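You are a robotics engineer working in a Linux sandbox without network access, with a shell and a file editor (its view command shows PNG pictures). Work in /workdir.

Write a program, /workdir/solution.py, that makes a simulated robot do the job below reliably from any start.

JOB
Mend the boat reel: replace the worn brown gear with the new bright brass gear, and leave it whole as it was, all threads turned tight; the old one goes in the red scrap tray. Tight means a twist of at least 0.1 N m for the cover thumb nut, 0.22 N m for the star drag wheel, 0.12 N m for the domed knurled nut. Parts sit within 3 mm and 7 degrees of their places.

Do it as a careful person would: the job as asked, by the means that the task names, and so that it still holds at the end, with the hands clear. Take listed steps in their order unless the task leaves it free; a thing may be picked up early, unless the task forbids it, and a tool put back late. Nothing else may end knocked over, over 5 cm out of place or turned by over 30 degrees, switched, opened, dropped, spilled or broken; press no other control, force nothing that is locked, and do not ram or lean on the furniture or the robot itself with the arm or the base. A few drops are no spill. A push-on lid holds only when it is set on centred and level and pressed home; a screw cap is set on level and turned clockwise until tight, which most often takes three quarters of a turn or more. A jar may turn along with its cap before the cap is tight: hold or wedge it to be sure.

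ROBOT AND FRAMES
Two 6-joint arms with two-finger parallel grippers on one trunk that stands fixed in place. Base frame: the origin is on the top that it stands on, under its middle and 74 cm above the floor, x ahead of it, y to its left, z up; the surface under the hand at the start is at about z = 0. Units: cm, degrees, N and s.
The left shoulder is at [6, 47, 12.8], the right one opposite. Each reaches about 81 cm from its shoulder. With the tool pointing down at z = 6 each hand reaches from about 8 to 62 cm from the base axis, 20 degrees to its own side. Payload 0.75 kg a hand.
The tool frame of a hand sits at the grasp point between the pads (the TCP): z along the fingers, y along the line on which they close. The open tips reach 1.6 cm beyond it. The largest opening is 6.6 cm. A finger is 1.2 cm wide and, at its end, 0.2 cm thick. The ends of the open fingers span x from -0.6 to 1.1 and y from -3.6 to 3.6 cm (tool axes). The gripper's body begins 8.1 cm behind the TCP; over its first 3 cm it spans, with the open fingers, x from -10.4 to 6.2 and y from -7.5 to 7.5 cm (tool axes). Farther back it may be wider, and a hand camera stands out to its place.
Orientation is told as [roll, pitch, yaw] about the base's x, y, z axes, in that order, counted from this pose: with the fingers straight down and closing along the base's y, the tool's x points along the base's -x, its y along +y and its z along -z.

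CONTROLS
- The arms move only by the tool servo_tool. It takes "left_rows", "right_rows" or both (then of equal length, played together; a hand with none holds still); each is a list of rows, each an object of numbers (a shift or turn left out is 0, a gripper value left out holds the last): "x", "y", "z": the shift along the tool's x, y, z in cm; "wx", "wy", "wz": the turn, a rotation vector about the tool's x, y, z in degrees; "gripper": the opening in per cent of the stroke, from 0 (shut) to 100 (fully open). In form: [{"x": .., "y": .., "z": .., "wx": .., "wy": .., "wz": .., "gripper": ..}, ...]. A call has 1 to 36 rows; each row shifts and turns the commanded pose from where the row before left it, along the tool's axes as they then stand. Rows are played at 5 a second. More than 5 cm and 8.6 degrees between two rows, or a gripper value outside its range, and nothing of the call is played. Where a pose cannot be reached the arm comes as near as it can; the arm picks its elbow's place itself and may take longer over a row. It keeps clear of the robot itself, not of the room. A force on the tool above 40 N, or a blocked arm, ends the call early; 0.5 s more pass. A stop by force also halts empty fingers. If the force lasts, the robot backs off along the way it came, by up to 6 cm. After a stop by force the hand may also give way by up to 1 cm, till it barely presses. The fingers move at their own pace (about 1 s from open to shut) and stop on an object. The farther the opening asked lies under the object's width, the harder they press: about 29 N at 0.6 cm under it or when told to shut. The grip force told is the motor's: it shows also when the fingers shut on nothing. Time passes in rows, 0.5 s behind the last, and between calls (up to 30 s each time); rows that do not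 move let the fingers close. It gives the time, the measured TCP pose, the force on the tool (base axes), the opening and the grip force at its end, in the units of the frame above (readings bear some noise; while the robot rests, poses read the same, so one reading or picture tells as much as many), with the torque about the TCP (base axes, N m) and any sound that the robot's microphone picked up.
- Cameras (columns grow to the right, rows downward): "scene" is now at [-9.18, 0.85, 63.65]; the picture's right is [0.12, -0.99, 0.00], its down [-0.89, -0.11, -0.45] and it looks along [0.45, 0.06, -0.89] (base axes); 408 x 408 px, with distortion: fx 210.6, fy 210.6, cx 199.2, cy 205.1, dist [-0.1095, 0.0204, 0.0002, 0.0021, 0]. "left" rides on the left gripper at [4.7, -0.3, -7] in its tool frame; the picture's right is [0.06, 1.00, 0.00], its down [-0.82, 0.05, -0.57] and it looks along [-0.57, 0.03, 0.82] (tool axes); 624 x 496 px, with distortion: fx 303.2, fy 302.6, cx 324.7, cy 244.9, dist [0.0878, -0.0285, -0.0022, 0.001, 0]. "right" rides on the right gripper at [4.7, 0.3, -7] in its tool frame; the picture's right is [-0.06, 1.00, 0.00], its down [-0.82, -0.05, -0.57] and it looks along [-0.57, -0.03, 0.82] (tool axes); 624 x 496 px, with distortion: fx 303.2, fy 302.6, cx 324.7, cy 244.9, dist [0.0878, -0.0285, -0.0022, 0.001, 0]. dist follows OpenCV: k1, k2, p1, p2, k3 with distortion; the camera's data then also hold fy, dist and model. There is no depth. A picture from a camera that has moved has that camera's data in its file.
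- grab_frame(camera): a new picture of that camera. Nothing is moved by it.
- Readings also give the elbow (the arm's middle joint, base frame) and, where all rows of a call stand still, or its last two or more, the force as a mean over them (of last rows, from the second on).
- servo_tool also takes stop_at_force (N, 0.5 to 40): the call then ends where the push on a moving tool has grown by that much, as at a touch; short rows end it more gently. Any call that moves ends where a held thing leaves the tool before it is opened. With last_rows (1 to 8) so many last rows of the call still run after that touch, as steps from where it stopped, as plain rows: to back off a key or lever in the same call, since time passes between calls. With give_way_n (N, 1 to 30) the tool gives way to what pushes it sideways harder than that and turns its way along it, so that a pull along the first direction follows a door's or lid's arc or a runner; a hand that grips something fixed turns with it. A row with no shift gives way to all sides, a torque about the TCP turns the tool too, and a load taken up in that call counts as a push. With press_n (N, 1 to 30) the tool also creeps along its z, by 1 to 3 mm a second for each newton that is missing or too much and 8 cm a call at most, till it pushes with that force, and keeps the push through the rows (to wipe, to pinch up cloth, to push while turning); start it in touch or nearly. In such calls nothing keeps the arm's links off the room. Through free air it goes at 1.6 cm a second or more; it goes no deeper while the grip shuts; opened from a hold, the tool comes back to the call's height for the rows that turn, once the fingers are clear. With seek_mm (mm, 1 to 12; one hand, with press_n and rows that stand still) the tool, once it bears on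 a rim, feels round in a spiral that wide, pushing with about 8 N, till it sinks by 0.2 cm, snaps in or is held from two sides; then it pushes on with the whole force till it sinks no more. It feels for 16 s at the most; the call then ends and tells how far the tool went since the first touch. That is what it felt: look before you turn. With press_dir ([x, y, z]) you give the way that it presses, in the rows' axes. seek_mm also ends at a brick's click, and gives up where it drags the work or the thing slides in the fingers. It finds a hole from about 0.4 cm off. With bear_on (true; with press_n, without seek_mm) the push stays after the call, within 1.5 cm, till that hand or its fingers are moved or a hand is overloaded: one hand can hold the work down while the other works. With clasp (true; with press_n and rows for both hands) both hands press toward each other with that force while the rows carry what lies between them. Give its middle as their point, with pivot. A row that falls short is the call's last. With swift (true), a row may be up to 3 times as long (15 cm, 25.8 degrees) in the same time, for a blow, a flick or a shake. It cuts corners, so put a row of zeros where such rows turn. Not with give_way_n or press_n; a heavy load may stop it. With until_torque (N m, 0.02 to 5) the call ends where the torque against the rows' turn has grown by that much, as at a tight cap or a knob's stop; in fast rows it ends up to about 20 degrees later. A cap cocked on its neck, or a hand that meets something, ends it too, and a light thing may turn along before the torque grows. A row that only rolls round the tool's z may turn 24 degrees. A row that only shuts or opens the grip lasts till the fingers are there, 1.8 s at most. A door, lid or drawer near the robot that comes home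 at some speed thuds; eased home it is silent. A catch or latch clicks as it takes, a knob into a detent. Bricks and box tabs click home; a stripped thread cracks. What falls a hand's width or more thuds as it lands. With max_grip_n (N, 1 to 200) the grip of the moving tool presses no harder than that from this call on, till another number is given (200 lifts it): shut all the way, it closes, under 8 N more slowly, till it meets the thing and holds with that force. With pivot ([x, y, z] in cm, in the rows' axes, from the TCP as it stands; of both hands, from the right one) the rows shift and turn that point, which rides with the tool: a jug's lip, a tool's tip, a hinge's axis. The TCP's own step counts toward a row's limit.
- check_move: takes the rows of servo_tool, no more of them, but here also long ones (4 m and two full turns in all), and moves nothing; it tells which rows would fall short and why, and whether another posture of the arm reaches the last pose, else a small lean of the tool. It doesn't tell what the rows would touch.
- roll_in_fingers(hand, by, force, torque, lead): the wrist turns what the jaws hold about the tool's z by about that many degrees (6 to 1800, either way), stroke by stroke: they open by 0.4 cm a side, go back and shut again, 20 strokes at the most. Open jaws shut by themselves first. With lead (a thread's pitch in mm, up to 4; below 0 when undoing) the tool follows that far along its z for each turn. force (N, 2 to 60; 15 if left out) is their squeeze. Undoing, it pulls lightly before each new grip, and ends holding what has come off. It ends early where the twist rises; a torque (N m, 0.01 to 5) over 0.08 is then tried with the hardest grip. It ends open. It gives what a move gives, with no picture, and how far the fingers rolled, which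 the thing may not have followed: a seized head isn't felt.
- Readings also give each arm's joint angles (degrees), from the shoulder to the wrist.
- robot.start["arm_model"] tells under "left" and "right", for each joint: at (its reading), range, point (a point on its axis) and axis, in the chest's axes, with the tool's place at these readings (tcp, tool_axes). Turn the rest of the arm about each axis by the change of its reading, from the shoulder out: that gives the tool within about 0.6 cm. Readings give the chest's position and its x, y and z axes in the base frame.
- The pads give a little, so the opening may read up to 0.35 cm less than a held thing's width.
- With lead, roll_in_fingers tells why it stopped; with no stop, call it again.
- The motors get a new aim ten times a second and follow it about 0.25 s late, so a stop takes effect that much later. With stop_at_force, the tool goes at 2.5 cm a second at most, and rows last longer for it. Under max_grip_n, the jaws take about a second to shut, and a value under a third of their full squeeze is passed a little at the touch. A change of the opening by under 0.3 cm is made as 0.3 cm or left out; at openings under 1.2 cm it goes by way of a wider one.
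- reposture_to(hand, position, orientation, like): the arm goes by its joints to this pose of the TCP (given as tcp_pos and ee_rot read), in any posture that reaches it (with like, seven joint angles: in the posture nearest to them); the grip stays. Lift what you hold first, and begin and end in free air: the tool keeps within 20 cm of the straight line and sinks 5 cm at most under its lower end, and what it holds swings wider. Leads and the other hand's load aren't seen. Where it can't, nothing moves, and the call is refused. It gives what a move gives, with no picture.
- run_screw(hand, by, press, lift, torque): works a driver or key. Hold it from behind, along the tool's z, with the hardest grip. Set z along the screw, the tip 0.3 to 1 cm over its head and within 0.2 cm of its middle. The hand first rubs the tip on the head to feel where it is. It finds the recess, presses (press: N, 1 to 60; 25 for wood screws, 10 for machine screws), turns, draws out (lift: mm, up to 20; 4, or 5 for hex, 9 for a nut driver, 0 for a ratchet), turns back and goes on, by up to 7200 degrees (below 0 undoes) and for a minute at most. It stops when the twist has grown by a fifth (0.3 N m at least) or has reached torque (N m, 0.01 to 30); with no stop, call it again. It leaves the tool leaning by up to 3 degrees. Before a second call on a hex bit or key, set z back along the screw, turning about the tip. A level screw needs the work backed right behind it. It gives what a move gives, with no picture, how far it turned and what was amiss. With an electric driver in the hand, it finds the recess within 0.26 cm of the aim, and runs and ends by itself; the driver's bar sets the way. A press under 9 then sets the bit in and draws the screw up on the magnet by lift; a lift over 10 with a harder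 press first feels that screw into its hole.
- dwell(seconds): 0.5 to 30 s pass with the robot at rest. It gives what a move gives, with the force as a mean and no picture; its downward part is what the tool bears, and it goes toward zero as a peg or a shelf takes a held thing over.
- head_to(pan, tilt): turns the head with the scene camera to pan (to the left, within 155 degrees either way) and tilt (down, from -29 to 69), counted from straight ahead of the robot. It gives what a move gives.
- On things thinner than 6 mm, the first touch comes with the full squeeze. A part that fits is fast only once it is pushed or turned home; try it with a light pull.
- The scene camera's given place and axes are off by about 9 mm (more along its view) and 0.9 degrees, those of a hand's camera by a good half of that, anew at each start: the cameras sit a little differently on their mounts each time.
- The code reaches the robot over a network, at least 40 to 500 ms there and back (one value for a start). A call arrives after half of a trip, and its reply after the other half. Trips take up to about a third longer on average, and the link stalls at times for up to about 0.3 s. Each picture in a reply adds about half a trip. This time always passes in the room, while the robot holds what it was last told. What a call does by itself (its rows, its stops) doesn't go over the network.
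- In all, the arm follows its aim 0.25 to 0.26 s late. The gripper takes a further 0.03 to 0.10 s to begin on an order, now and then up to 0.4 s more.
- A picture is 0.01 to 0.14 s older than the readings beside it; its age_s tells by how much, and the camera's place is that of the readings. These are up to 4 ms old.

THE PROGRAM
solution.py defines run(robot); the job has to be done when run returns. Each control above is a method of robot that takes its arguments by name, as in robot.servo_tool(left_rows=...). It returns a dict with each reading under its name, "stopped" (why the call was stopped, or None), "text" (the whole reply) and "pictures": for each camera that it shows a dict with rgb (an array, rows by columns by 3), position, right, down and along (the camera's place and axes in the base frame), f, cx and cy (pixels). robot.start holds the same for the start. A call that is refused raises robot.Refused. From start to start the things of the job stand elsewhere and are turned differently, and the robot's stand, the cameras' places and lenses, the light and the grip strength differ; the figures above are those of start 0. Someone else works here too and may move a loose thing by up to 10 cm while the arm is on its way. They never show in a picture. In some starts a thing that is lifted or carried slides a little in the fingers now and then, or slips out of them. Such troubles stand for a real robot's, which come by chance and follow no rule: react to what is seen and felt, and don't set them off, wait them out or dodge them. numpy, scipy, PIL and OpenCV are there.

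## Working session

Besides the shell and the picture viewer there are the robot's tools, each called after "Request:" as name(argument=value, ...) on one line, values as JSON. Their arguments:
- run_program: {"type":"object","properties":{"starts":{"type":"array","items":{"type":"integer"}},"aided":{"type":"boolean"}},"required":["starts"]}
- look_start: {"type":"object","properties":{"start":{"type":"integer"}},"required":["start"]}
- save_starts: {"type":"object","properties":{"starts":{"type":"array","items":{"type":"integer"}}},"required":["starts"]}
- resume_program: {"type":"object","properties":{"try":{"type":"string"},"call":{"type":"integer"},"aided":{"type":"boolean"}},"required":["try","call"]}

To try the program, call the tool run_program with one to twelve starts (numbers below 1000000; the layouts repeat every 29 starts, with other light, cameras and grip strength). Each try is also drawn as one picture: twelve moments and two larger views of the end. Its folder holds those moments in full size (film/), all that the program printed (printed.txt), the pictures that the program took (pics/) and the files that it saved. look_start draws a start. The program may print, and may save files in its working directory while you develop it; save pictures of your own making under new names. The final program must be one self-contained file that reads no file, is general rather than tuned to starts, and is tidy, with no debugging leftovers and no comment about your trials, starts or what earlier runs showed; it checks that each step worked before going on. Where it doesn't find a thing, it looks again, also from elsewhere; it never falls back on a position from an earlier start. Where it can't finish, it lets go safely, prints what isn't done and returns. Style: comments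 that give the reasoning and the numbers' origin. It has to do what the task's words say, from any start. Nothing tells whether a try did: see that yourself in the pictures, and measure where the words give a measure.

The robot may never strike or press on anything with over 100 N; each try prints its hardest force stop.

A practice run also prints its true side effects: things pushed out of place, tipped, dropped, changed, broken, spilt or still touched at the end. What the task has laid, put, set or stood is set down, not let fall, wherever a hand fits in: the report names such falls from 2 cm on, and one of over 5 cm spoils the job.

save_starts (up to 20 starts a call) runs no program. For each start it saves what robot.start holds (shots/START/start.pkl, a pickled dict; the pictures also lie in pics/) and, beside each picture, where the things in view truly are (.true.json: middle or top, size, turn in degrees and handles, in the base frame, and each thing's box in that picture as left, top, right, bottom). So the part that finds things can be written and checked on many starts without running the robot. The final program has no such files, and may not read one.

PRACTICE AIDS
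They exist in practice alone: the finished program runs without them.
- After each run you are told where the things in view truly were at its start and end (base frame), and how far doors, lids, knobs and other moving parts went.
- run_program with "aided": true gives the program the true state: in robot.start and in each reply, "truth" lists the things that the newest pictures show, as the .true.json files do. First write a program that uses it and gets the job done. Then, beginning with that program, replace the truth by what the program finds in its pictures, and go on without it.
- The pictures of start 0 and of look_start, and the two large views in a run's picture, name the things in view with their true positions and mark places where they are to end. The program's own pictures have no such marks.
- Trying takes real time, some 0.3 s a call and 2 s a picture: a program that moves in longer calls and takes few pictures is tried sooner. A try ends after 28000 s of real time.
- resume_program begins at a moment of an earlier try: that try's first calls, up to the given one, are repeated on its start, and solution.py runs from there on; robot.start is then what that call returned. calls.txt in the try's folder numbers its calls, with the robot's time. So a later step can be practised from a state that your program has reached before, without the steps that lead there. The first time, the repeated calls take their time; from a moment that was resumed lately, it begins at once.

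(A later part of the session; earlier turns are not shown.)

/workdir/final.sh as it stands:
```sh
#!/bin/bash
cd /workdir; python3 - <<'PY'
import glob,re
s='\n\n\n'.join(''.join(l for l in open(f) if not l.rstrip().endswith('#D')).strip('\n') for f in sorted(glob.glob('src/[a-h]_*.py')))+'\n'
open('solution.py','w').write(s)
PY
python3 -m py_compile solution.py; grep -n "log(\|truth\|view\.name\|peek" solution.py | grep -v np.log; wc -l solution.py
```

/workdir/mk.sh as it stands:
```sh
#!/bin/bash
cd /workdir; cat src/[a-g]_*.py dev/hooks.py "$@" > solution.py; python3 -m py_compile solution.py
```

```bash
cd /workdir && sed -n 283,442p src/g_job.py
```

```text
        away, covered = spacing(CELLS, place), ~self.overview.bare
        foreign = self.overview.foreign & (spacing(CELLS, self.reel[:3, 3]) > 15) & (away < 28)
        leaflets = foreign & (CELLS[..., 0] > self.reel[0, 3] + 18)
        points += [CELLS[covered & (away > part.radius + 1) & (away < 6)] + [0, 0, 0.5],
                   CELLS[covered & (away > 7) & (away < 18)][::7] + [0, 0, 1.5]]
        points = np.vstack(points + [CELLS[foreign][::11] + [0, 0, 6], CELLS[leaflets][::11] + [0, 0, 14]])
        return np.vstack([balls, np.c_[points, np.full(len(points), 0.3)]])

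    def easiest(self, options, part, things):
        """Of (cost, hand poses): the first pose of the least crowded option that the arm can take.
        A cost of 70 means that some part of the hand would be 2 cm deep in something."""
        def total(cost, goals):
            wrists = [abs(self.hand.wrist_at(goal)) + 180 - lean_of(goal) for goal in goals]
            cost += sum(map(strain, wrists)) + abs(self.hand.wrist_at(goals[0]) - self.hand.wrist) / 150
            return cost + sum(crowding(goal, part.opening, things) for goal in goals)

        for cost, goals in sorted(((total(*option), option[1]) for option in options), key=lambda option: option[0]):
            if cost < 70 and all(map(self.hand.can_take, goals)):
                log('easiest', round(cost, 1), round(180 - lean_of(goals[0])), round(self.hand.wrist_at(goals[0])))  #D
                return goals[0]
        raise NoRoom(f"there is no room for the hand at the {part.name}")

    def best_grip(self, part):
        """Along the part's axis if that can be; else pitched, so as to stand it up in few goes."""
        hand, lying, middle = self.hand, part.pose, apply(part.pose, part.middle)
        if abs(wrap(lean_of(lying), 90)) < 7:
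            lying = pose(middle) @ settled(lying) @ pose(-part.middle)
        ground, options = apply(lying, part.points)[:, 2].min(), []
        for grip in KNOB_GRIPS if part.solids is HANDLE and lean_of(lying) > 45 else part.grips:
            at_reel = part.keyed * strain(hand.wrist_at(hand.reel @ part.seat @ grip))
            for swing in range(-180, 180, 15):
                goal, skew = clear_of(ground, pitched(lying @ grip, swing)), wrap(swing, part.flip)
                lean, goes = 180 - lean_of(goal), (skew != 0) + np.ceil((abs(skew) - PITCH_LIMIT) / 90)
                if lean < PITCH_LIMIT + 1 and abs(goal[2, 1]) < (0.5 if skew == 0 else 0.25):
                    failures = sum(np.linalg.norm(rotvec(inv(failed) @ goal)) < 0.4 for failed in self.failed_grips)
                    options.append((at_reel + 8 * goes + lean / 60 + 8 * failures, [goal]))
        return self.easiest(options, part, self.obstacles(part, middle))

    def best_release(self, part, spot):
        """Where the hand sets its part down as near to upright as it can. If that is on its
        side, there has to be room for the grip that then stands it up."""
        hand, options = self.hand, []
        left_over = 90 * np.sign(part.skew) * np.ceil((abs(part.skew) - PITCH_LIMIT - 10) / 90)
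        for wrist in range(-120, 121, 15):
            level = hand.down_at(spot + [0, 0, 2], wrist)
            lying = resting(part, spot, settled(pitched(level, part.skew - left_over) @ part.pose))
            later = [pitched(level, -PITCH_LIMIT * np.sign(left_over))] if left_over else []
            options.append((0, [clear_of(spot[2], lying @ inv(part.pose))] + later))
        return self.easiest(options, part, self.obstacles(part, spot))

    def grip_on_reel(self, part, wrist=0.0):
        """The grip on a part that sits on its pin, with the wrist as near to that angle as it can be."""
        hand = self.hand
        level = hand.reel @ upright([*part.seat[:2, 3], part.pose[2, 3]], yaw_of(part.pose))
        if not part.period:
            return hand.down_at((level @ part.grips[0])[:3, 3], wrist)
        return min((level @ grip for grip in part.grips),
                   key=lambda goal: abs(hand.wrist_at(goal) - wrist) + 360 * (abs(hand.wrist_at(goal)) > WRIST_RANGE))

    def hands_for(self, place, height):
        """Those that reach the place, or else the nearer one."""
        return ([hand for hand in self.hands if hand.reaches(hand.down_at([*place[:2], height], 0))]
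                or [min(self.hands, key=lambda hand: spacing(hand.shoulder, place))])

    # ---- at the bench

    def confirm(self, part, radius):
        if not self.see_on_bench(part, radius):
            part.is_at("lost", part.pose)
            raise Trouble(f"the {part.name} is not where it was")

    def look_down_on(self, part):
        """From as low as there is room for the level hand, and with a hand's width in view."""
        hand, middle = self.hand, apply(part.pose, part.middle)

        def above(height, wrist):       # drawn in so far that the way down to it is within reach, too
            return raised(hand.within_reach(hand.down_at(middle + [0, 0, height + APPROACH], wrist)), -APPROACH)

        options = [(height / 2 + abs(wrist) / 60, [above(height, wrist)])
                   for height in (8, 12, 16, 20) for wrist in range(-120, 121, 30)]
        hand.grip(STROKE)
        hand.travel(self.easiest(options, part, self.obstacles(part, middle)))
        self.confirm(part, 3)

    def pick_up(self, part):
        hand = self.hand
        self.look_down_on(part)
        goal = self.best_grip(part)
        for _ in range(3):
            if abs(hand.wrist_at(goal) - hand.wrist_at(hand.pose)) > 30 or lean_of(inv(hand.pose) @ goal) > 30:
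                hand.travel(backed(goal, 3.6))
            else:
                hand.move(backed(goal, 3.6))
            self.confirm(part, 1.5)
            goal, before = self.best_grip(part), goal
            if np.abs(to_six(inv(before) @ goal)).max() < 0.4:
                break
        self.failed_grips.append(goal)
        hand.grip(part.opening)
        hand.move(backed(goal, 3), backed(goal, 1.8))
        hand.reach_down(part, goal, 0.12, 0.2)
        hand.close_on(part)
        off_centre = apply(inv(hand.pose), goal[:3, 3])[1]      # the closing jaws have taken that out
        part.is_at("hand", pose((0, -off_centre, 0)) @ inv(hand.pose) @ part.pose)
        self.forget_attempts()
        log('picked', part.name, hand.width, d6(inv(goal) @ hand.pose), 'skew', round(part.skew))  #D
        hand.move(raised(hand.pose, 1.5), step=0.5)

    def fetch(self, part, hands):
        """Get the part into one of these hands, held along its axis. If they do not reach it, or
        have failed three times, the other hand brings it nearer. A fallen part is set down and taken
        anew until it stands upright."""
        for _ in range(6):
            if part.where == "bench":
                self.use(min(self.hands_for(part.pose[:3, 3], 7),
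                             key=lambda hand: self.failed_hands.count(hand) + 2.5 * (hand not in hands)))
                self.failed_hands.append(self.hand)
                self.pick_up(part)
            askew = abs(part.skew) > 10
            if self.hand in hands and not askew:
                return
            self.lay_aside(part, [self.hand] if self.hand in hands or abs(part.skew) > 25 else self.hands)
        raise Trouble(f"the {part.name} does not stay upright")

    def lay_down(self, part, spot, ground):
        """Set the held part down, if a last look shows nothing but that ground at the spot."""
        hand = self.hand
        goal = self.best_release(part, spot)
        lying = goal @ part.pose
        hand.travel(hand_down(goal[:3, 3] + [0, 0, 9], yaw_of(goal)), roll=12)
        if self.look().share(ground, CELLS[spacing(CELLS, spot) < min(part.radius + 1.5, 4)] + [0, 0, spot[2]]) < 0.85:
            return False
        goal = clear_of(spot[2], lying @ inv(part.pose))
        hand.move(backed(goal, 4), backed(goal, 1.8), step=1.5)
        if hand.holds(part) and hand.creep(backed(goal, 0.5), 0.45):
            hand.creep(backed(goal, -0.05), 0.2, play=1, force=10)
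        if not hand.holds(part):
            raise Trouble(f"the {part.name} has slipped")
        released = hand.pose @ part.pose
        if hand.pose[2, 3] > goal[2, 3] + 0.9:
            return False
        hand.relax()
        part.tumbled = abs(part.skew) > 25
        part.is_at("bench", resting(part, [*apply(released, part.middle)[:2], spot[2]], settled(released)))
        hand.grip(part.opening)
        hand.move(backed(hand.pose, 1.5), backed(hand.pose, 4), step=1)
        log('laid', part.name, d6(released))  #D
        self.see_on_bench(part, 1.5)
        return True

    def lay_aside(self, part, hands):
        for spot in self.free_spots(part, hands):
            with suppress(NoRoom):
                if self.lay_down(part, spot, "bench"):
                    return
                break
        self.survey()       # the map is out of date
        raise Trouble(f"there is no free place for the {part.name}")

    # ---- at the reel
```

```bash
cd /workdir && sed -n 1,40p src/a_geom.py; cat src/h_run.py; cat dev/main.py; cat dev/sum.py
```

```text
"""Replace the worn drive gear of a boat reel.

The reel is stripped from the top down (domed nut, handle, star drag wheel, spacer sleeve,
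two thumb nuts, cover) and the parts are laid on the bench. The worn gear goes into the
scrap tray, the new one onto the shaft, and the rest goes back in the reverse order.

The parts fit their pins within a millimetre or so, while the arms' readings are off by
many times that. So a hand first finds its camera's place from its own fingers, and its
joints' offsets from several views of the reel. Before every close move it fits the known
outlines of the reel and of the held part to one picture, so that only their relative place
counts. A step that fails raises Trouble; the part is then sought again and the step repeated.
"""

from contextlib import suppress
from functools import lru_cache

import cv2
import numpy as np
from scipy.optimize import least_squares
from scipy.spatial.transform import Rotation

# ----------------------------------------------------------------------------
# Poses: 4 x 4 matrices, lengths in cm
# ----------------------------------------------------------------------------

FINGERS_DOWN = np.diag([-1.0, 1.0, -1.0])


def unit(v):
    return v / (np.linalg.norm(v, axis=-1, keepdims=True) + 1e-12)


def spacing(points, place):
    """Level distance."""
    return np.linalg.norm((np.asarray(points) - place)[..., :2], axis=-1)


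def rot(vector):
    return cv2.Rodrigues(np.asarray(vector, float))[0]



def run(robot):
    job = Job(robot)
    steps = job.plan()
    try:
        job.find_reel()
        while steps:
            job.do(*steps[0])
            steps.pop(0)
    except Exception as trouble:        # whatever it is, the hands must still let go safely
        print(f"Stopped, because {trouble}.")
        print("Not done:", ", ".join(f"{step.__name__} the {part.name}" for step, part in steps))
    job.leave()
LAST=99
def run(robot):
    robot=Spy(robot)
    if 'STATE_BYTES' in globals(): S=pickle.loads(STATE_BYTES); job=load_job(robot,S); k0=S['k']
    else: job=Job(robot); job.find_reel(); k0=0
    try:
        for k,(step,part) in list(enumerate(job.plan()))[k0:LAST]:
            save_job(job,k); log('STEP',step.__name__,part.name); job.do(step,part)
        save_job(job,k+1); job.leave(); log('DONE'); print('DONE')
    except Exception as t: import traceback; log(traceback.format_exc()); log('GAVE UP',t); print('GAVE UP',t)
    finally: dump()
import sys,glob,re,os
for d in sorted(sum([glob.glob('/workdir/runs/'+a+'_start*') for a in sys.argv[1:]],[]),key=lambda d:(d.split('_')[0],int(d.split('start')[-1]))):
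    if not os.path.exists(d+'/log.txt'): print(d,'no log'); continue
    L=open(d+'/log.txt').read().split('\n')
    print('==',d.split('/')[-1],L[0].split()[2],L[-2][:100]); last=None; n=0; shown=0
    for l in L:
        if re.search('TROUBLE|heard|left the tool|out of reach|force on|was blocked',l):
            l=re.sub(r'\s+>> \w+ \{.*?\}','',l).replace('; the commanded pose is now the measured one','')
            k=re.sub(r'[\d.]+','',l)
            if k!=last and shown<9: print('  ',l[:130]); shown+=1
            last=k
```

```bash
cd /workdir && ./mk.sh dev/main.py && wc -l solution.py
```

```text
1962 solution.py
```

Request:
run_program(starts=[2101,2102,2103,2104,2105,2106,2107,2108], aided=true)

```text
start 2101: the program ran to its end; ended at 1889 s after 1183 calls; force stops 0; side effects: none; picture: runs/079_start2101/film.png
truly, at the start (base frame, cm): bright brass gear middle [11.2, -15.6, 0.8], turned 178.0 degrees; gear case cover middle [22.0, 1.0, 9.9], turned -90.0 degrees; twin knob handle middle [22.0, -0.3, 15.6], turned -90.0 degrees; cover thumb nut middle [24.1, 3.8, 11.3], turned -90.0 degrees; cover thumb nut middle [19.9, 3.8, 11.3], turned -90.0 degrees; star drag wheel middle [22.0, -0.5, 13.2], turned -90.0 degrees; domed knurled nut middle [22.0, -0.3, 15.3], turned -90.0 degrees; red scrap tray top [21.3, 18.0, 0.4], turned -90.0 degrees; red scrap tray middle [21.3, 18.0, 1.1], turned -90.0 degrees; yellow parts board middle [26.2, -21.0, 0.9], turned -90.0 degrees; leaflet middle [54.5, -7.5, 13.3], turned -85.0 degrees; surf reel spool middle [30.8, 38.8, 3.0], turned -90.0 degrees; clutch hood middle [20.3, 38.5, 1.7], turned -90.0 degrees
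truly, at the end (base frame, cm): gear case cover middle [22.0, 0.9, 9.9], turned -90.0 degrees; white spacer sleeve middle [22.0, -0.3, 11.5], turned 156.0 degrees; twin knob handle middle [22.0, -0.3, 15.6], turned -91.0 degrees; cover thumb nut middle [24.1, 3.8, 11.3], turned 130.0 degrees; cover thumb nut middle [19.9, 3.8, 11.3], turned 57.0 degrees; star drag wheel middle [22.1, -0.1, 13.2], turned 62.0 degrees; domed knurled nut middle [22.0, -0.3, 15.3], turned -89.0 degrees; worn brown gear middle [21.4, 18.7, 1.2], turned -96.0 degrees; red scrap tray top [21.3, 18.0, 0.4], turned -90.0 degrees; surf reel spool middle [30.8, 38.8, 3.0], turned -90.0 degrees; surf reel rotor middle [30.6, 50.5, 3.7], turned -90.0 degrees; clutch hood middle [20.3, 38.5, 1.7], turned -90.0 degrees; white parts board middle [27.2, 45.0, 0.8], turned -90.0 degrees; roller clutch middle [19.8, 46.2, 1.6], turned -90.0 degrees; pinion bearing middle [19.8, 52.8, 1.6], turned -90.0 degrees; yellow parts board middle [26.2, -21.0, 0.9], turned -90.0 degrees
DONE

start 2102: the program ran to its end; ended at 1954 s after 1222 calls; force stops 0; side effects: none; picture: runs/079_start2102/film.png
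truly, at the start (base frame, cm): bright brass gear middle [33.6, -16.8, 1.2], turned -46.0 degrees; gear case cover middle [27.0, -9.0, 9.9], turned -90.0 degrees; white spacer sleeve middle [27.0, -10.3, 11.5], turned -90.0 degrees; twin knob handle middle [27.0, -10.3, 15.6], turned -90.0 degrees; cover thumb nut middle [29.1, -6.2, 11.3], turned -90.0 degrees; cover thumb nut middle [24.9, -6.2, 11.3], turned -90.0 degrees; star drag wheel middle [27.0, -10.5, 13.2], turned -90.0 degrees; domed knurled nut middle [27.0, -10.3, 15.3], turned -90.0 degrees; red scrap tray top [26.3, 8.0, 0.4], turned -90.0 degrees; surf reel rotor middle [35.6, 40.5, 3.7], turned -90.0 degrees; pinion bearing middle [24.8, 42.8, 1.6], turned -90.0 degrees; roller clutch middle [24.8, 36.2, 1.6], turned -90.0 degrees; yellow parts board middle [31.2, -31.0, 0.9], turned -90.0 degrees; white parts board middle [32.2, 35.0, 0.8], turned -90.0 degrees; surf reel spool middle [35.8, 28.8, 3.0], turned -90.0 degrees; clutch hood middle [25.3, 28.5, 1.7], turned -90.0 degrees
truly, at the end (base frame, cm): gear case cover middle [26.9, -9.0, 9.9], turned -90.0 degrees; twin knob handle middle [27.0, -10.3, 15.6], turned -90.0 degrees; cover thumb nut middle [24.9, -6.2, 11.3], turned -169.0 degrees; star drag wheel middle [27.2, -10.4, 13.2], turned -25.0 degrees; domed knurled nut middle [27.0, -10.3, 15.3], turned 94.0 degrees; worn brown gear middle [26.2, 8.1, 1.2], turned -62.0 degrees; red scrap tray top [26.3, 8.0, 0.4], turned -90.0 degrees; surf reel rotor middle [35.6, 40.5, 3.7], turned -90.0 degrees; pinion bearing middle [24.8, 42.8, 1.6], turned -90.0 degrees; roller clutch middle [24.8, 36.2, 1.6], turned -90.0 degrees; surf reel spool middle [35.8, 28.8, 3.0], turned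 -90.0 degrees; white parts board middle [32.2, 35.0, 0.8], turned -90.0 degrees; clutch hood middle [25.3, 28.5, 1.7], turned -90.0 degrees; yellow parts board middle [31.2, -31.0, 0.9], turned -90.0 degrees; leaflet middle [60.7, 54.0, 13.3], turned -90.0 degrees; leaflet middle [58.3, -20.1, 13.3], turned -82.0 degrees
DONE

start 2103: the program ran to its end; ended at 1729 s after 1215 calls; force stops 0; side effects: none; picture: runs/079_start2103/film.png
truly, at the start (base frame, cm): bright brass gear middle [16.4, -18.9, 1.6], turned 155.0 degrees; gear case cover middle [22.0, 1.0, 9.9], turned -90.0 degrees; twin knob handle middle [22.0, -0.3, 15.6], turned -90.0 degrees; cover thumb nut middle [24.1, 3.8, 11.3], turned -90.0 degrees; cover thumb nut middle [19.9, 3.8, 11.3], turned -90.0 degrees; star drag wheel middle [22.0, -0.5, 13.2], turned -90.0 degrees; domed knurled nut middle [22.0, -0.3, 15.3], turned -90.0 degrees; red scrap tray top [21.3, 18.0, 0.4], turned -90.0 degrees; red scrap tray middle [21.3, 18.0, 1.1], turned -90.0 degrees; yellow parts board middle [20.3, -23.1, 0.9], turned -78.0 degrees; leaflet middle [52.8, 3.1, 13.3], turned -82.0 degrees; surf reel spool middle [30.8, 38.8, 3.0], turned -90.0 degrees; clutch hood middle [20.3, 38.5, 1.7], turned -90.0 degrees; white parts board middle [27.2, 45.0, 0.8], turned -90.0 degrees; roller clutch middle [19.8, 46.2, 1.6], turned -90.0 degrees; surf reel rotor middle [30.6, 50.5, 3.7], turned -90.0 degrees
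truly, at the end (base frame, cm): gear case cover middle [22.0, 0.9, 9.9], turned -90.0 degrees; twin knob handle middle [22.0, -0.3, 15.6], turned -91.0 degrees; cover thumb nut middle [24.1, 3.8, 11.3], turned 116.0 degrees; cover thumb nut middle [19.9, 3.8, 11.3], turned 21.0 degrees; star drag wheel middle [22.2, -0.1, 13.2], turned 47.0 degrees; domed knurled nut middle [22.0, -0.3, 15.3], turned 45.0 degrees; worn brown gear middle [21.3, 17.8, 1.2], turned -81.0 degrees; red scrap tray top [21.3, 18.0, 0.4], turned -90.0 degrees; surf reel spool middle [30.8, 38.8, 3.0], turned -90.0 degrees; surf reel rotor middle [30.6, 50.5, 3.7], turned -90.0 degrees; clutch hood middle [20.3, 38.5, 1.7], turned -90.0 degrees; white parts board middle [27.2, 45.0, 0.8], turned -90.0 degrees; roller clutch middle [19.8, 46.2, 1.6], turned -90.0 degrees; pinion bearing middle [19.8, 52.8, 1.6], turned -90.0 degrees; yellow parts board middle [20.3, -23.1, 0.9], turned -78.0 degrees; red scrap tray middle [21.3, 18.0, 1.1], turned -90.0 degrees
DONE

start 2104: the program ran to its end; ended at 2091 s after 1211 calls; force stops 0; side effects: none; picture: runs/079_start2104/film.png
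truly, at the start (base frame, cm): bright brass gear middle [22.3, -19.6, 1.6], turned -105.0 degrees; gear case cover middle [27.0, 6.0, 9.9], turned -90.0 degrees; white spacer sleeve middle [27.0, 4.7, 11.5], turned -90.0 degrees; twin knob handle middle [27.0, 4.7, 15.6], turned -90.0 degrees; cover thumb nut middle [29.1, 8.8, 11.3], turned -90.0 degrees; cover thumb nut middle [24.9, 8.8, 11.3], turned -90.0 degrees; star drag wheel middle [27.0, 4.5, 13.2], turned -90.0 degrees; domed knurled nut middle [27.0, 4.7, 15.3], turned -90.0 degrees; red scrap tray top [26.3, 23.0, 0.4], turned -90.0 degrees; red scrap tray middle [26.3, 23.0, 1.1], turned -90.0 degrees; yellow parts board middle [26.9, -19.9, 0.9], turned -100.0 degrees; surf reel spool middle [35.8, 43.8, 3.0], turned -90.0 degrees; clutch hood middle [25.3, 43.5, 1.7], turned -90.0 degrees; leaflet middle [58.0, 6.8, 13.3], turned -97.0 degrees; white parts board middle [32.2, 50.0, 0.8], turned -90.0 degrees; roller clutch middle [24.8, 51.2, 1.6], turned -90.0 degrees
truly, at the end (base frame, cm): gear case cover middle [27.0, 5.9, 9.9], turned -90.0 degrees; twin knob handle middle [27.0, 4.7, 15.6], turned -91.0 degrees; cover thumb nut middle [29.1, 8.8, 11.3], turned 46.0 degrees; cover thumb nut middle [24.9, 8.8, 11.3], turned 20.0 degrees; star drag wheel middle [26.8, 4.9, 13.2], turned 133.0 degrees; domed knurled nut middle [27.0, 4.7, 15.3], turned 11.0 degrees; worn brown gear middle [26.3, 23.2, 1.2], turned -92.0 degrees; red scrap tray top [26.3, 23.0, 0.4], turned -90.0 degrees; surf reel spool middle [35.8, 43.8, 3.0], turned -90.0 degrees; clutch hood middle [25.3, 43.5, 1.7], turned -90.0 degrees; roller clutch middle [24.8, 51.2, 1.6], turned -90.0 degrees; white parts board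 middle [32.2, 50.0, 0.8], turned -90.0 degrees; surf reel rotor middle [35.6, 55.5, 3.7], turned -90.0 degrees; pinion bearing middle [24.8, 57.8, 1.6], turned -90.0 degrees; red scrap tray middle [26.3, 23.0, 1.1], turned -90.0 degrees; yellow parts board middle [26.9, -19.9, 0.9], turned -100.0 degrees
DONE

start 2105: the program ran to its end; ended at 1626 s after 1210 calls; force stops 0; side effects: none; picture: runs/079_start2105/film.png
truly, at the start (base frame, cm): bright brass gear middle [34.7, -9.1, 1.2], turned 20.0 degrees; gear case cover middle [27.0, 1.0, 9.9], turned -90.0 degrees; white spacer sleeve middle [27.0, -0.3, 11.5], turned -90.0 degrees; twin knob handle middle [27.0, -0.3, 15.6], turned -90.0 degrees; cover thumb nut middle [29.1, 3.8, 11.3], turned -90.0 degrees; cover thumb nut middle [24.9, 3.8, 11.3], turned -90.0 degrees; star drag wheel middle [27.0, -0.5, 13.2], turned -90.0 degrees; domed knurled nut middle [27.0, -0.3, 15.3], turned -90.0 degrees; red scrap tray top [26.3, 18.0, 0.4], turned -90.0 degrees; red scrap tray middle [26.3, 18.0, 1.1], turned -90.0 degrees; yellow parts board middle [31.9, -23.8, 0.9], turned -83.0 degrees; leaflet middle [58.2, -4.2, 13.3], turned -81.0 degrees; clutch hood middle [25.3, 38.5, 1.7], turned -90.0 degrees; surf reel spool middle [35.8, 38.8, 3.0], turned -90.0 degrees
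truly, at the end (base frame, cm): gear case cover middle [27.0, 0.9, 9.9], turned -90.0 degrees; white spacer sleeve middle [27.0, -0.3, 11.5], turned -79.0 degrees; twin knob handle middle [27.0, -0.3, 15.6], turned -91.0 degrees; cover thumb nut middle [29.1, 3.8, 11.3], turned 76.0 degrees; cover thumb nut middle [24.9, 3.8, 11.3], turned 43.0 degrees; star drag wheel middle [26.8, -0.4, 13.2], turned -154.0 degrees; domed knurled nut middle [27.0, -0.3, 15.3], turned 95.0 degrees; worn brown gear middle [25.3, 17.3, 1.2], turned -37.0 degrees; red scrap tray top [26.3, 18.0, 0.4], turned -90.0 degrees; surf reel spool middle [35.8, 38.8, 3.0], turned -90.0 degrees; clutch hood middle [25.3, 38.5, 1.7], turned -90.0 degrees; roller clutch middle [24.8, 46.2, 1.6], turned -90.0 degrees; surf reel rotor middle [35.6, 50.5, 3.7], turned -90.0 degrees; white parts board middle [32.2, 45.0, 0.8], turned -90.0 degrees; yellow parts board middle [31.9, -23.8, 0.9], turned -83.0 degrees; red scrap tray middle [26.3, 18.0, 1.1], turned -90.0 degrees
DONE

start 2106: the program ran to its end; ended at 1760 s after 1239 calls; force stops 0; side effects: none; picture: runs/079_start2106/film.png
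truly, at the start (base frame, cm): bright brass gear middle [9.4, -23.6, 0.8], turned -130.0 degrees; gear case cover middle [27.0, -4.0, 9.9], turned -90.0 degrees; white spacer sleeve middle [27.0, -5.3, 11.5], turned -90.0 degrees; twin knob handle middle [27.0, -5.3, 15.6], turned -90.0 degrees; cover thumb nut middle [29.1, -1.2, 11.3], turned -90.0 degrees; cover thumb nut middle [24.9, -1.2, 11.3], turned -90.0 degrees; star drag wheel middle [27.0, -5.5, 13.2], turned -90.0 degrees; domed knurled nut middle [27.0, -5.3, 15.3], turned -90.0 degrees; red scrap tray top [26.3, 13.0, 0.4], turned -90.0 degrees; surf reel rotor middle [35.6, 45.5, 3.7], turned -90.0 degrees; pinion bearing middle [24.8, 47.8, 1.6], turned -90.0 degrees; roller clutch middle [24.8, 41.2, 1.6], turned -90.0 degrees; yellow parts board middle [31.2, -26.0, 0.9], turned -90.0 degrees; surf reel spool middle [35.8, 33.8, 3.0], turned -90.0 degrees; white parts board middle [32.2, 40.0, 0.8], turned -90.0 degrees; clutch hood middle [25.3, 33.5, 1.7], turned -90.0 degrees
truly, at the end (base frame, cm): gear case cover middle [27.0, -4.0, 9.9], turned -90.0 degrees; twin knob handle middle [27.0, -5.3, 15.6], turned -90.0 degrees; cover thumb nut middle [24.9, -1.2, 11.3], turned -12.0 degrees; star drag wheel middle [27.2, -5.3, 13.2], turned -11.0 degrees; domed knurled nut middle [27.0, -5.3, 15.3], turned -4.0 degrees; worn brown gear middle [26.3, 12.8, 1.2], turned -89.0 degrees; red scrap tray top [26.3, 13.0, 0.4], turned -90.0 degrees; surf reel spool middle [35.8, 33.8, 3.0], turned -90.0 degrees; roller clutch middle [24.8, 41.2, 1.6], turned -90.0 degrees; clutch hood middle [25.3, 33.5, 1.7], turned -90.0 degrees; surf reel rotor middle [35.6, 45.5, 3.7], turned -90.0 degrees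; pinion bearing middle [24.8, 47.8, 1.6], turned -90.0 degrees; white parts board middle [32.2, 40.0, 0.8], turned -90.0 degrees; yellow parts board middle [31.2, -26.0, 0.9], turned -90.0 degrees; red scrap tray middle [26.3, 13.0, 1.1], turned -90.0 degrees; leaflet middle [60.7, 59.0, 13.3], turned -90.0 degrees
DONE

start 2107: the program ran to its end; ended at 1670 s after 1213 calls; force stops 0; side effects: none; picture: runs/079_start2107/film.png
truly, at the start (base frame, cm): bright brass gear middle [15.6, -15.4, 1.6], turned 45.0 degrees; gear case cover middle [22.0, 1.0, 9.9], turned -90.0 degrees; white spacer sleeve middle [22.0, -0.3, 11.5], turned -90.0 degrees; twin knob handle middle [22.0, -0.3, 15.6], turned -90.0 degrees; cover thumb nut middle [24.1, 3.8, 11.3], turned -90.0 degrees; cover thumb nut middle [19.9, 3.8, 11.3], turned -90.0 degrees; star drag wheel middle [22.0, -0.5, 13.2], turned -90.0 degrees; domed knurled nut middle [22.0, -0.3, 15.3], turned -90.0 degrees; red scrap tray top [21.3, 18.0, 0.4], turned -90.0 degrees; red scrap tray middle [21.3, 18.0, 1.1], turned -90.0 degrees; yellow parts board middle [16.7, -22.5, 0.9], turned -116.0 degrees; leaflet middle [51.2, 3.5, 13.3], turned -73.0 degrees; surf reel spool middle [30.8, 38.8, 3.0], turned -90.0 degrees; clutch hood middle [20.3, 38.5, 1.7], turned -90.0 degrees
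truly, at the end (base frame, cm): gear case cover middle [22.0, 1.0, 9.9], turned -90.0 degrees; white spacer sleeve middle [22.0, -0.3, 11.5], turned -84.0 degrees; twin knob handle middle [22.0, -0.3, 15.6], turned -87.0 degrees; cover thumb nut middle [24.1, 3.8, 11.3], turned 108.0 degrees; cover thumb nut middle [19.9, 3.8, 11.3], turned 47.0 degrees; star drag wheel middle [21.9, -0.1, 13.2], turned 132.0 degrees; domed knurled nut middle [22.0, -0.3, 15.3], turned 32.0 degrees; worn brown gear middle [20.9, 18.0, 1.2], turned -112.0 degrees; red scrap tray top [21.3, 18.0, 0.4], turned -90.0 degrees; surf reel spool middle [30.8, 38.8, 3.0], turned -90.0 degrees; clutch hood middle [20.3, 38.5, 1.7], turned -90.0 degrees; surf reel rotor middle [30.6, 50.5, 3.7], turned -90.0 degrees; white parts board middle [27.2, 45.0, 0.8], turned -90.0 degrees; roller clutch middle [19.8, 46.2, 1.6], turned -90.0 degrees; pinion bearing middle [19.8, 52.8, 1.6], turned -90.0 degrees; yellow parts board middle [16.7, -22.5, 0.9], turned -116.0 degrees
DONE

start 2108: the program ran to its end; ended at 2627 s after 1416 calls; force stops 0; side effects: none; picture: runs/079_start2108/film.png
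truly, at the start (base frame, cm): bright brass gear middle [22.4, -15.9, 1.6], turned -23.0 degrees; gear case cover middle [22.0, -4.0, 9.9], turned -90.0 degrees; twin knob handle middle [22.0, -5.3, 15.6], turned -90.0 degrees; cover thumb nut middle [24.1, -1.2, 11.3], turned -90.0 degrees; cover thumb nut middle [19.9, -1.2, 11.3], turned -90.0 degrees; star drag wheel middle [22.0, -5.5, 13.2], turned -90.0 degrees; domed knurled nut middle [22.0, -5.3, 15.3], turned -90.0 degrees; red scrap tray top [21.3, 13.0, 0.4], turned -90.0 degrees; red scrap tray middle [21.3, 13.0, 1.1], turned -90.0 degrees; yellow parts board middle [24.7, -28.1, 0.9], turned -74.0 degrees; surf reel spool middle [30.8, 33.8, 3.0], turned -90.0 degrees; leaflet middle [56.2, -12.9, 13.3], turned -92.0 degrees; clutch hood middle [20.3, 33.5, 1.7], turned -90.0 degrees; white parts board middle [27.2, 40.0, 0.8], turned -90.0 degrees; roller clutch middle [19.8, 41.2, 1.6], turned -90.0 degrees
truly, at the end (base frame, cm): gear case cover middle [22.0, -4.0, 9.9], turned -90.0 degrees; twin knob handle middle [22.0, -5.3, 15.6], turned -91.0 degrees; cover thumb nut middle [24.1, -1.2, 11.3], turned 91.0 degrees; cover thumb nut middle [19.9, -1.2, 11.3], turned -138.0 degrees; star drag wheel middle [22.2, -5.3, 13.2], turned -10.0 degrees; domed knurled nut middle [22.0, -5.3, 15.3], turned 149.0 degrees; worn brown gear middle [20.9, 12.8, 1.2], turned -48.0 degrees; red scrap tray top [21.3, 13.0, 0.4], turned -90.0 degrees; surf reel spool middle [30.8, 33.8, 3.0], turned -90.0 degrees; surf reel rotor middle [30.6, 45.5, 3.7], turned -90.0 degrees; white parts board middle [27.2, 40.0, 0.8], turned -90.0 degrees; roller clutch middle [19.8, 41.2, 1.6], turned -90.0 degrees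; clutch hood middle [20.3, 33.5, 1.7], turned -90.0 degrees; pinion bearing middle [19.8, 47.8, 1.6], turned -90.0 degrees; yellow parts board middle [24.7, -28.1, 0.9], turned -74.0 degrees; leaflet middle [55.7, 59.0, 13.3], turned -90.0 degrees
DONE
```

```bash
cd /workdir && python3 dev/sum.py 079
```

```text
== 079_start2101 left [1183] DONE
   [755] TROUBLE the far thumb nut is not where it was
== 079_start2102 right [1222] DONE
   [600] TROUBLE the new gear is not where it was
== 079_start2103 left [1215] DONE
   [550] TROUBLE the new gear is not where it was
== 079_start2104 left [1211] DONE
== 079_start2105 left [1210] DONE
   [544] TROUBLE the new gear is not where it was
== 079_start2106 right [1239] DONE
   [561] stopped in row 5 (right hand): the held thing left the tool
   [561] TROUBLE the right arm was stopped on its way (stopped in row 5 (right hand): the held thing left the tool)
   [674] TROUBLE the near thumb nut is not where it was
== 079_start2107 left [1213] DONE
== 079_start2108 right [1416] DONE
   [638] stopped in row 5 (right hand): the held thing left the tool
   [638] TROUBLE the right arm was stopped on its way (stopped in row 5 (right hand): the held thing left the tool)
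   [1132] stopped in row 8 (right hand): the held thing left the tool
   [1132] TROUBLE the right arm was stopped on its way (stopped in row 8 (right hand): the held thing left the tool)
   [1229] stopped in row 6 (right hand): the held thing left the tool
   [1229] TROUBLE the right arm was stopped on its way (stopped in row 6 (right hand): the held thing left the tool)
```

```bash
cd /workdir && ./final.sh && cp solution.py backup/final_079.py; cat dev/depth.py; python3 dev/depth.py 079; for d in runs/079_*; do echo $d; grep -h "crank" $d/log.txt | cut -c1-220; done
```

```text
1875 solution.py
import sys,glob,re,pickle,numpy as np
KEY={'domed nut':'domed','star drag wheel':'star','far thumb nut':'thumb','near thumb nut':'thumb'}
def T(run,p,key,pick):
    d=pickle.load(open(f'{run}/{p}.pkl','rb')); ts=[t for t in d['truth'] or [] if 'centre' in t and key in t['name']]
    return min(ts,key=lambda t:np.linalg.norm(np.array(t['centre'][:2])-d['tool'][:2,3])) if ts else None
for run in sorted(sum((glob.glob(f'runs/{r}_*') for r in sys.argv[1:]),[])):
    try: L=open(run+'/log.txt').read()
    except: continue
    row=[]
    for name,key in KEY.items():
        m=re.search(rf'STEP (?:mount|fasten) {name}\n(.*?)CHECKPOINT',L,re.S)
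        if not m: continue
        s=m.group(1); a=re.findall(rf'inhand (p\d+) {name}',s); b=re.findall(rf'onpin (p\d+) {name}',s)
        if not a or not b: continue
        try: A,B=T(run,a[-1],key,0),T(run,b[-1],key,0)
        except Exception as e: continue
        if A and B:
            row.append(f"{name[:4]} {(B['yaw']-A['yaw']+180)%360-180:5.0f}")
            if key=='domed':
                H0,H1=T(run,a[-1],'twin',0),T(run,b[-1],'twin',0); row[-1]+=f" (h t{H0['tilt']} z{H0['centre'][2]} y{H0['yaw']:.0f}>{H1['yaw']:.0f} z{H1['centre'][2]})"
    if row: print(run[5:].ljust(14),' | '.join(row))
079_start2101  dome     1 (h t1 z15.6 y-73>-74 z15.6) | star     8 | far    -10 | near   -23
079_start2102  dome     5 (h t0 z15.6 y-73>-74 z15.6) | star    -7 | far     -9 | near    29
079_start2103  dome     4 (h t1 z15.6 y-73>-74 z15.6) | star    -7 | far    -18 | near    -9
079_start2104  dome     1 (h t0 z15.6 y-73>-73 z15.6) | star     7 | far    -14 | near   -32
079_start2105  dome     0 (h t2 z15.6 y-73>-74 z15.6) | star     8 | far    -17 | near   -22
079_start2106  dome   -45 (h t1 z15.6 y-72>-73 z15.6) | star     7 | far   -129 | near     2
079_start2107  dome     2 (h t2 z15.6 y-73>-74 z15.6) | star    12 | far    -17 | near   -15
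079_start2108  dome     4 (h t0 z15.6 y-73>-74 z15.6) | star     8 | far    -18 | near   -14
runs/079_start2101
[1172] crank -5.7 1.49 [  1.7 -10.    7.1] [ 0.43 -0.2   1.7 ]  
[1173] crank -0.6 1.6 [ 0.  -6.1  4.2] [ 0.43 -0.2   1.7 ]  
runs/079_start2102
[1210] crank -4.6 1.17 [ 1.2 -2.1  1.5] [ 0.37 -0.2   1.54]  
[1211] crank -0.5 1.4 [ 1.  -3.2 -1.3] [ 0.38 -0.2   1.54]  
runs/079_start2103
[1204] crank -5.3 1.28 [-4.9 11.5 -5.7] [ 0.41 -0.1   1.59]  
[1205] crank -1.0 1.49 [-2.9  2.8  0.9] [ 0.41 -0.08  1.58]  
runs/079_start2104
[1200] crank -5.6 1.47 [-4.1  4.4 -2.5] [ 0.4  -0.09  1.54]  
[1201] crank -0.7 1.62 [ -9.9  15.3 -13.2] [ 0.4  -0.09  1.55]  
runs/079_start2105
[1199] crank -6.1 1.57 [-2.9  3.8 -2.4] [ 0.36 -0.12  1.6 ]  
[1200] crank -0.6 1.76 [  7.4 -19.5   9.5] [ 0.36 -0.12  1.61]  
runs/079_start2106
[1227] crank -4.7 1.23 [-1.8 -8.6 -0.7] [ 0.45 -0.22  1.66]  
[1228] crank -0.8 1.42 [ -3.5 -12.7  -4.1] [ 0.45 -0.22  1.66]  
runs/079_start2107
[1202] crank -4.3 1.18 [-5.1  7.8 -5.4] [ 0.51 -0.32  1.98]  
[1203] crank -0.8 1.43 [-1.5 -6.7  3.8] [ 0.52 -0.33  1.98]  
runs/079_start2108
[1404] crank -5.4 1.33 [-0.7 -6.2 -1.2] [ 0.39 -0.22  1.38]  
[1405] crank -0.5 1.51 [ 0.7 -7.1 -1.3] [ 0.38 -0.23  1.38]  
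```

```bash
cd /workdir && sed -n 40,112p src/a_geom.py; cat src/b_arm.py
```

```text
def rotvec(matrix):
    return Rotation.from_matrix(matrix[:3, :3]).as_rotvec()


def pose(place=(0, 0, 0), axes=np.eye(3)):
    m = np.eye(4)
    m[:3, :3], m[:3, 3] = axes, place
    return m


def inv(m):
    return pose(-m[:3, :3].T @ m[:3, 3], m[:3, :3].T)


def apply(m, points):
    return np.asarray(points, float) @ m[:3, :3].T + m[:3, 3]


def from_six(six):
    return pose(six[:3], rot(six[3:]))


def to_six(m):
    return np.r_[m[:3, 3], rotvec(m)]


def upright(place=(0, 0, 0), yaw=0.0):
    return pose(place, rot([0, 0, np.radians(yaw)]))


def hand_down(place, yaw=0.0):
    return upright(place, yaw) @ pose(axes=FINGERS_DOWN)


def raised(m, by):
    return pose((0, 0, by)) @ m


def backed(m, by):
    return m @ pose((0, 0, -by))


def yaw_of(m):
    """Heading of the y axis, which an upright part and a downward hand share."""
    return np.degrees(np.arctan2(-m[0, 1], m[1, 1]))


def lean_of(m):
    return np.degrees(np.arccos(np.clip(m[2, 2], -1, 1)))


def settled(m):
    """The nearest attitude in which a thing lies still: upright, on its side or upside down."""
    over = np.radians(wrap(lean_of(m), 90))
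    return pose(axes=rot(over * unit(np.cross(m[:3, 2], [0, 0, 1]))) @ m[:3, :3])


def wrap(angle, period=360.0):
    return (angle + period / 2) % period - period / 2


def shares(steps):
    """Even fractions up to 1, in more than that many steps."""
    return np.linspace(0, 1, int(abs(steps)) + 2)[1:]


def nearest_rotation(matrix):
    u, _, vt = np.linalg.svd(matrix)
    return u @ vt


# ----------------------------------------------------------------------------
# One arm: kinematics, moves and the fight against joint friction
# ----------------------------------------------------------------------------

STROKE = 6.6                    # largest opening
JOINTS = [0, 1, 3, 4, 5, 6]     # the third of the seven readings is a dummy
WRIST = np.eye(6)[5]
WRIST_RANGE = 170.0             # of 175 degrees either way
# A joint starts to move only when its command leads it by half of this (measured with
# small steps to and fro; the lower figures, so that a correction never overshoots).
DEAD_BAND = np.radians([0.3, 1.7, 0.4, 0.25, 0.1, 0.1])
HAND = 20.0                     # from the wrist to the TCP
REACH = 59.0                    # from the shoulder to the wrist; stretched out it is 60.6
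TRAVEL = 20.0                   # at this height of the TCP every held part clears the reel
APPROACH = 4.0                  # so far before its grip the fingertips are clear of every part


def post_at(height):
    """The head's post stands on the origin; the pictures show it leaning back above the chest."""
    return np.array([-0.4 * max(height - 13, 0), 0, height])


def off_post(place):
    """Pushed out so far that at the travel height the hand can turn all round there."""
    away = (place - post_at(TRAVEL + 7)) * [1, 1, 0]
    return place + unit(away) * max(17 - np.linalg.norm(away), 0)


class Trouble(Exception):
    """A step did not work."""


class NoRoom(Trouble):
    """The hand does not fit in there; nothing has moved."""


class Arm:
    """All poses are those of the arm's model with its joint offsets corrected."""

    def __init__(self, robot, side):
        self.robot, self.side = robot, side
        self.sign = 1 if side == "left" else -1
        self.reply = robot.start
        model = robot.start["arm_model"][side]
        self.senses = np.array([1, 1, 1, 1, 1, self.sign])     # the right wrist reads the other way round
        self.zero = np.radians(model["at"])[JOINTS] * self.senses
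        self.limits = np.radians(np.array(model["range"])[JOINTS] + [6, -6])
        self.limits[4, 0] = np.radians(15)      # a straight wrist would make the forearm whirl
        self.points = np.array(model["point"])[JOINTS]
        self.axes = unit(np.array(model["axis"])[JOINTS]) * self.senses[:, None]
        self.tool = pose(model["tcp"], nearest_rotation(np.array(model["tool_axes"]).T))
        self.chest = pose(robot.start["chest position"])
        self.offsets, self.frame = np.zeros(6), pose()
        self.take(robot.start)
        self.aim = self.joints.copy()
        self.pushed = np.zeros(6)

    def read(self, name):
        return np.array(self.reply[f"{self.side}_{name}"])

    @property
    def pose(self):
        return self.forward(self.joints + self.offsets)

    @property
    def shoulder(self):
        return apply(self.frame @ self.chest, self.points[1])

    @property
    def wrist(self):
        return np.degrees(self.joints[5])

    @property
    def width(self):
        return float(self.read("gripper_width"))

    @property
    def thrust(self):
        """The force against the fingers' tips; friction alone makes up to 9 N of it either way."""
        return -float(self.read("wrist_force") @ self.pose[:3, 2])

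    def take(self, reply):
        """Keep a reply. The pose is told more finely than the joints, so solve for these."""
        self.reply = reply
        turn = Rotation.from_euler("xyz", self.read("ee_rot"), degrees=True).as_matrix()
        told = pose(self.read("tcp_pos"), turn @ FINGERS_DOWN)
        self.joints = self.solve(self.frame @ told, np.radians(self.read("joint angles"))[JOINTS] * self.senses)

    def forward(self, joints, jacobian=False):
        m, axes, points = self.frame @ self.chest, [], []
        for axis, point, angle in zip(self.axes, self.points, joints - self.zero):
            axes.append(m[:3, :3] @ axis)
            points.append(apply(m, point))
            turn = rot(axis * angle)
            m = m @ pose(point - turn @ point, turn)
        m = m @ self.tool
        if jacobian:
            return m, np.hstack([np.cross(axes, m[:3, 3] - np.array(points)), axes]).T
        return m

    def solve(self, goal, joints):
        """Damped inverse kinematics; a radian counts as the hand's length."""
        joints = joints.copy()
        for _ in range(40):
            m, jac = self.forward(joints, True)
            jac[3:] *= HAND
            miss = np.r_[goal[:3, 3] - m[:3, 3], HAND * rotvec(goal @ inv(m))]
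            if np.abs(miss).max() < 1e-3:
                break
            step = np.linalg.solve(jac.T @ jac + 0.05 * np.eye(6), jac.T @ miss)
            joints += step * min(1, 0.4 / np.abs(step).max())
        return joints

    def joints_for(self, goal):
        """Start from the first posture, swung toward the goal, so that the elbow stays up."""
        seed, here = self.zero.copy(), self.forward(self.zero)
        seed[0] += self.axes[0, 2] * np.radians(self.natural_yaw(goal[:3, 3]) - self.natural_yaw(here[:3, 3]))
        seed[5] += np.radians(wrap(yaw_of(goal) - yaw_of(self.forward(seed))))
        return self.solve(goal, seed) - self.offsets

    def natural_yaw(self, place):
        """The hand's yaw there when the wrist is in the middle of its range."""
        away = np.asarray(place)[:2] - self.shoulder[:2]
        return np.degrees(np.arctan2(away[1], away[0]))

    def wrist_at(self, goal):
        return wrap(yaw_of(goal) - self.natural_yaw(goal[:3, 3]))

    def down_at(self, place, wrist):
        return hand_down(place, self.natural_yaw(place) + wrist)

    def within_reach(self, goal):
        """The pose drawn in level toward the shoulder, as far as that is needed."""
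        away = apply(goal, (0, 0, -HAND)) - self.shoulder
        excess = np.linalg.norm(away[:2]) - np.sqrt(REACH ** 2 - away[2] ** 2)
        return pose(-max(excess, 0) * unit(away * [1, 1, 0])) @ goal

    def reaches(self, goal):
        joints, (low, high) = self.joints_for(goal)[:5], self.limits[:5].T
        return np.allclose(self.within_reach(goal), goal) and bool(((low < joints) & (joints < high)).all())

    def can_go(self, goal):
        """Asks the robot, which knows where its own body is."""
        rows = self.rows_for(self.path_to(*self.way_to(goal), step=20, turn=30, roll=45))
        return "fall short" not in self.robot.check_move(**{f"{self.side}_rows": rows})["text"]

    def can_take(self, goal):
        return self.reaches(goal) and self.reaches(backed(goal, APPROACH)) and self.can_go(goal)

    def rows_for(self, path):
        poses = [self.forward(joints) for joints in [self.aim, *path]]
        steps = [to_six(inv(a) @ b) for a, b in zip(poses, poses[1:])]
        keys = ("x", "y", "z", "wx", "wy", "wz")
        return [dict(zip(keys, map(float, [*step[:3], *np.degrees(step[3:])]))) for step in steps]

    def play(self, path, opening=None, **options):
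        """Play a list of commanded joint positions; tells why it was stopped, if it was."""
        for first in range(0, len(path), 36):
            rows = self.rows_for(path[first:first + 36])
            if opening is not None:
                rows[0]["gripper"] = float(np.clip(100 * opening / STROKE, 0, 100))
            self.take(self.robot.servo_tool(**{f"{self.side}_rows": rows}, **options))
            for joints in path[first:first + 36]:
                self.aim, self.pushed = joints, np.clip(self.pushed + joints - self.aim, -DEAD_BAND / 2, DEAD_BAND / 2)
            stopped = self.reply["stopped"] or ("out of reach" if "out of reach" in self.reply["text"] else None)
            if stopped:
                self.forget_aim()
                return stopped
        return None

    def forget_aim(self):
        self.aim, self.pushed = self.joints.copy(), np.zeros(6)

    def commands_for(self, stops):
        """A joint that has to turn back gets the slack of its dead band added."""
        path, lead = [], self.pushed
        for before, stop in zip([self.joints, *stops], stops):
            lead = np.clip(lead + 4 * (stop - before), -DEAD_BAND / 2, DEAD_BAND / 2)
            path.append(self.aim + stop - self.joints + lead - self.pushed)
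        return path

    def path_to(self, *goals, step=2.5, turn=5.0, roll=23.0):
        """Commands that take the hand along straight lines through the goals."""
        stops = [self.joints]
        for goal in goals:
            # The wrist goes the way round that its range allows, and big rolls come first.
            spin = wrap(self.joints_for(goal)[5], 2 * np.pi) - stops[-1][5]
            if abs(spin) > np.radians(30):
                stops += [stops[-1] + WRIST * spin * share for share in shares(np.degrees(spin) / roll)]
            start = self.forward(stops[-1] + self.offsets)
            shift, swing = goal[:3, 3] - start[:3, 3], rotvec(inv(start) @ goal)
            for share in shares(max(np.linalg.norm(shift) / step, np.degrees(np.linalg.norm(swing)) / turn)):
                between = pose(start[:3, 3] + share * shift, start[:3, :3] @ rot(share * swing))
                stops.append(self.solve(between, stops[-1] + self.offsets) - self.offsets)
        return self.commands_for(stops[1:])

    def move(self, *goals, **pace):
        return self.play(self.path_to(*map(self.within_reach, goals), **pace))

    def way_up(self, start):
        """Poses from there up to the travel height; the hand comes level on the last stretch."""
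        poses = [raised(start, by) for by in np.arange(5, TRAVEL - 4 - start[2, 3], 5)]
        poses.append(hand_down(off_post(np.r_[start[:2, 3], max(TRAVEL, start[2, 3])]), yaw_of(start)))
        return [self.within_reach(m) for m in poses]

    def way_to(self, goal):
        """Up, round the head's post and down."""
        up, down = self.way_up(self.pose), self.way_up(goal)[::-1]
        worst = max(np.linspace(up[-1][:3, 3], down[0][:3, 3], 9), key=lambda place: spacing(place, off_post(place)))
        if spacing(worst, off_post(worst)) > 1:
            up.append(self.down_at(off_post(worst), np.clip(self.wrist_at(down[0]), -160, 160)))
        return [self.within_reach(m) for m in [*up, *down, goal]]

    def travel(self, goal, roll=23.0):
        stopped = self.move(*self.way_to(goal), roll=roll)
        if stopped:
            raise Trouble(f"the {self.side} arm was stopped on its way ({stopped})")

    def small_step(self, shift, swing=(0, 0, 0)):
        """The shoulder, whose friction is by far the worst, is left at rest; the hand may lean a degree for it."""
        jac = self.forward(self.joints + self.offsets, True)[1] * [1, 0, 1, 1, 1, 1]
        weight = np.array([1, 1, 1, 2, 2, HAND])
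        return np.linalg.lstsq(jac * weight[:, None], np.r_[shift, swing] * weight, rcond=None)[0]

    def nudge(self, goal):
        """Each small step scatters by half a millimetre, so only a part of the sideways error is corrected."""
        shift, swing = goal[:3, 3] - self.pose[:3, 3], rotvec(goal @ inv(self.pose))
        if np.linalg.norm(swing[:2]) > np.radians(1.3) or abs(swing[2]) > 0.1 or np.linalg.norm(shift) > 1:
            return self.move(goal)
        step = self.small_step(shift * [0.6, 0.6, 1], swing * [0.6, 0.6, 1])
        lead = np.clip(self.pushed + 4 * step, -DEAD_BAND / 2, DEAD_BAND / 2) * [1, 0, 1, 1, 1, 1]
        stopped = self.play([self.aim + step + lead - self.pushed])
        if not stopped:
            self.pushed = lead
        return stopped

    def settle(self, goal, sideways=0.07, upward=0.12):
        """Work the hand onto the goal, but not against something that bears it."""
        for _ in range(8):
            if abs(self.thrust) > 14:
                goal = raised(goal, self.pose[2, 3] - goal[2, 3] + 0.1 * np.sign(self.thrust))
            miss = goal[:3, 3] - self.pose[:3, 3]
            turned = abs(wrap(yaw_of(goal) - yaw_of(self.pose))) > 1.5
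            if np.linalg.norm(miss[:2]) < sideways and abs(miss[2]) < upward and not turned or self.nudge(goal):
                break

    def creep(self, goal, step=0.3, play=0.0, force=13.0, axes=None):
        """Go to the goal in small steps, along its z or that of these axes; False if that force holds it back.

        Friction alone may hold the hand back by a centimetre, so a lag says little. Sideways
        errors within `play` are left, so as not to fight a pin that guides the part."""
        rail = goal if axes is None else pose(goal[:3, 3], axes)

        def place():
            return apply(inv(rail), self.pose[:3, 3])

        way, lag, free = -np.sign(place()[2]), 0.0, self.aim
        for _ in range(80):
            before = place()
            if -way * before[2] < 0.06:
                return True
            asked = np.clip(abs(before[2]), 0.12, 0.2 if lag > 0.25 else step)
            kept = before[:2] * min(1, play / (np.linalg.norm(before[:2]) + 1e-9))
            if self.nudge(pose(apply(rail, [*kept, before[2] + way * asked]), goal[:3, :3])):
                return False
            gone = way * (place()[2] - before[2])
            lag = 0.0 if gone > 0.5 * asked else lag + asked - gone
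            if way * self.thrust > (force if lag else force + 8) or lag > 2:
                break
            if way * self.thrust < 10 and not lag:
                free = self.aim
        log('blocked', round(way * self.thrust), round(lag, 2), round(place()[2], 2))  #D
        self.play([free])
        return False

    def spin(self, degrees, radius, step=23.0, **options):
        """Turn the wrist (positive undoes) while friction locks the other joints. With a radius,
        these carry the TCP round an upright axis that lies so far behind it along the tool's x."""
        degrees = np.clip(self.wrist + degrees, -WRIST_RANGE, WRIST_RANGE) - self.wrist
        crank, step = radius * self.pose[:3, 0], min(step, 8) if radius else step     # only a pure roll may be faster
        stops = [self.joints + WRIST * angle + self.small_step(rot([0, 0, angle]) @ crank - crank)
                 for angle in np.radians(degrees) * shares(degrees / step)]
        return self.play(self.commands_for(stops), **options)

    def relax(self):
        """Centre the commands in the dead bands, so that nothing drives the arm on."""
        if np.abs(self.pushed[:5]).max() > 1e-6:
            self.play([self.aim - self.pushed])

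    def grip(self, opening, **options):
        return self.play([self.aim], opening, **options)
```

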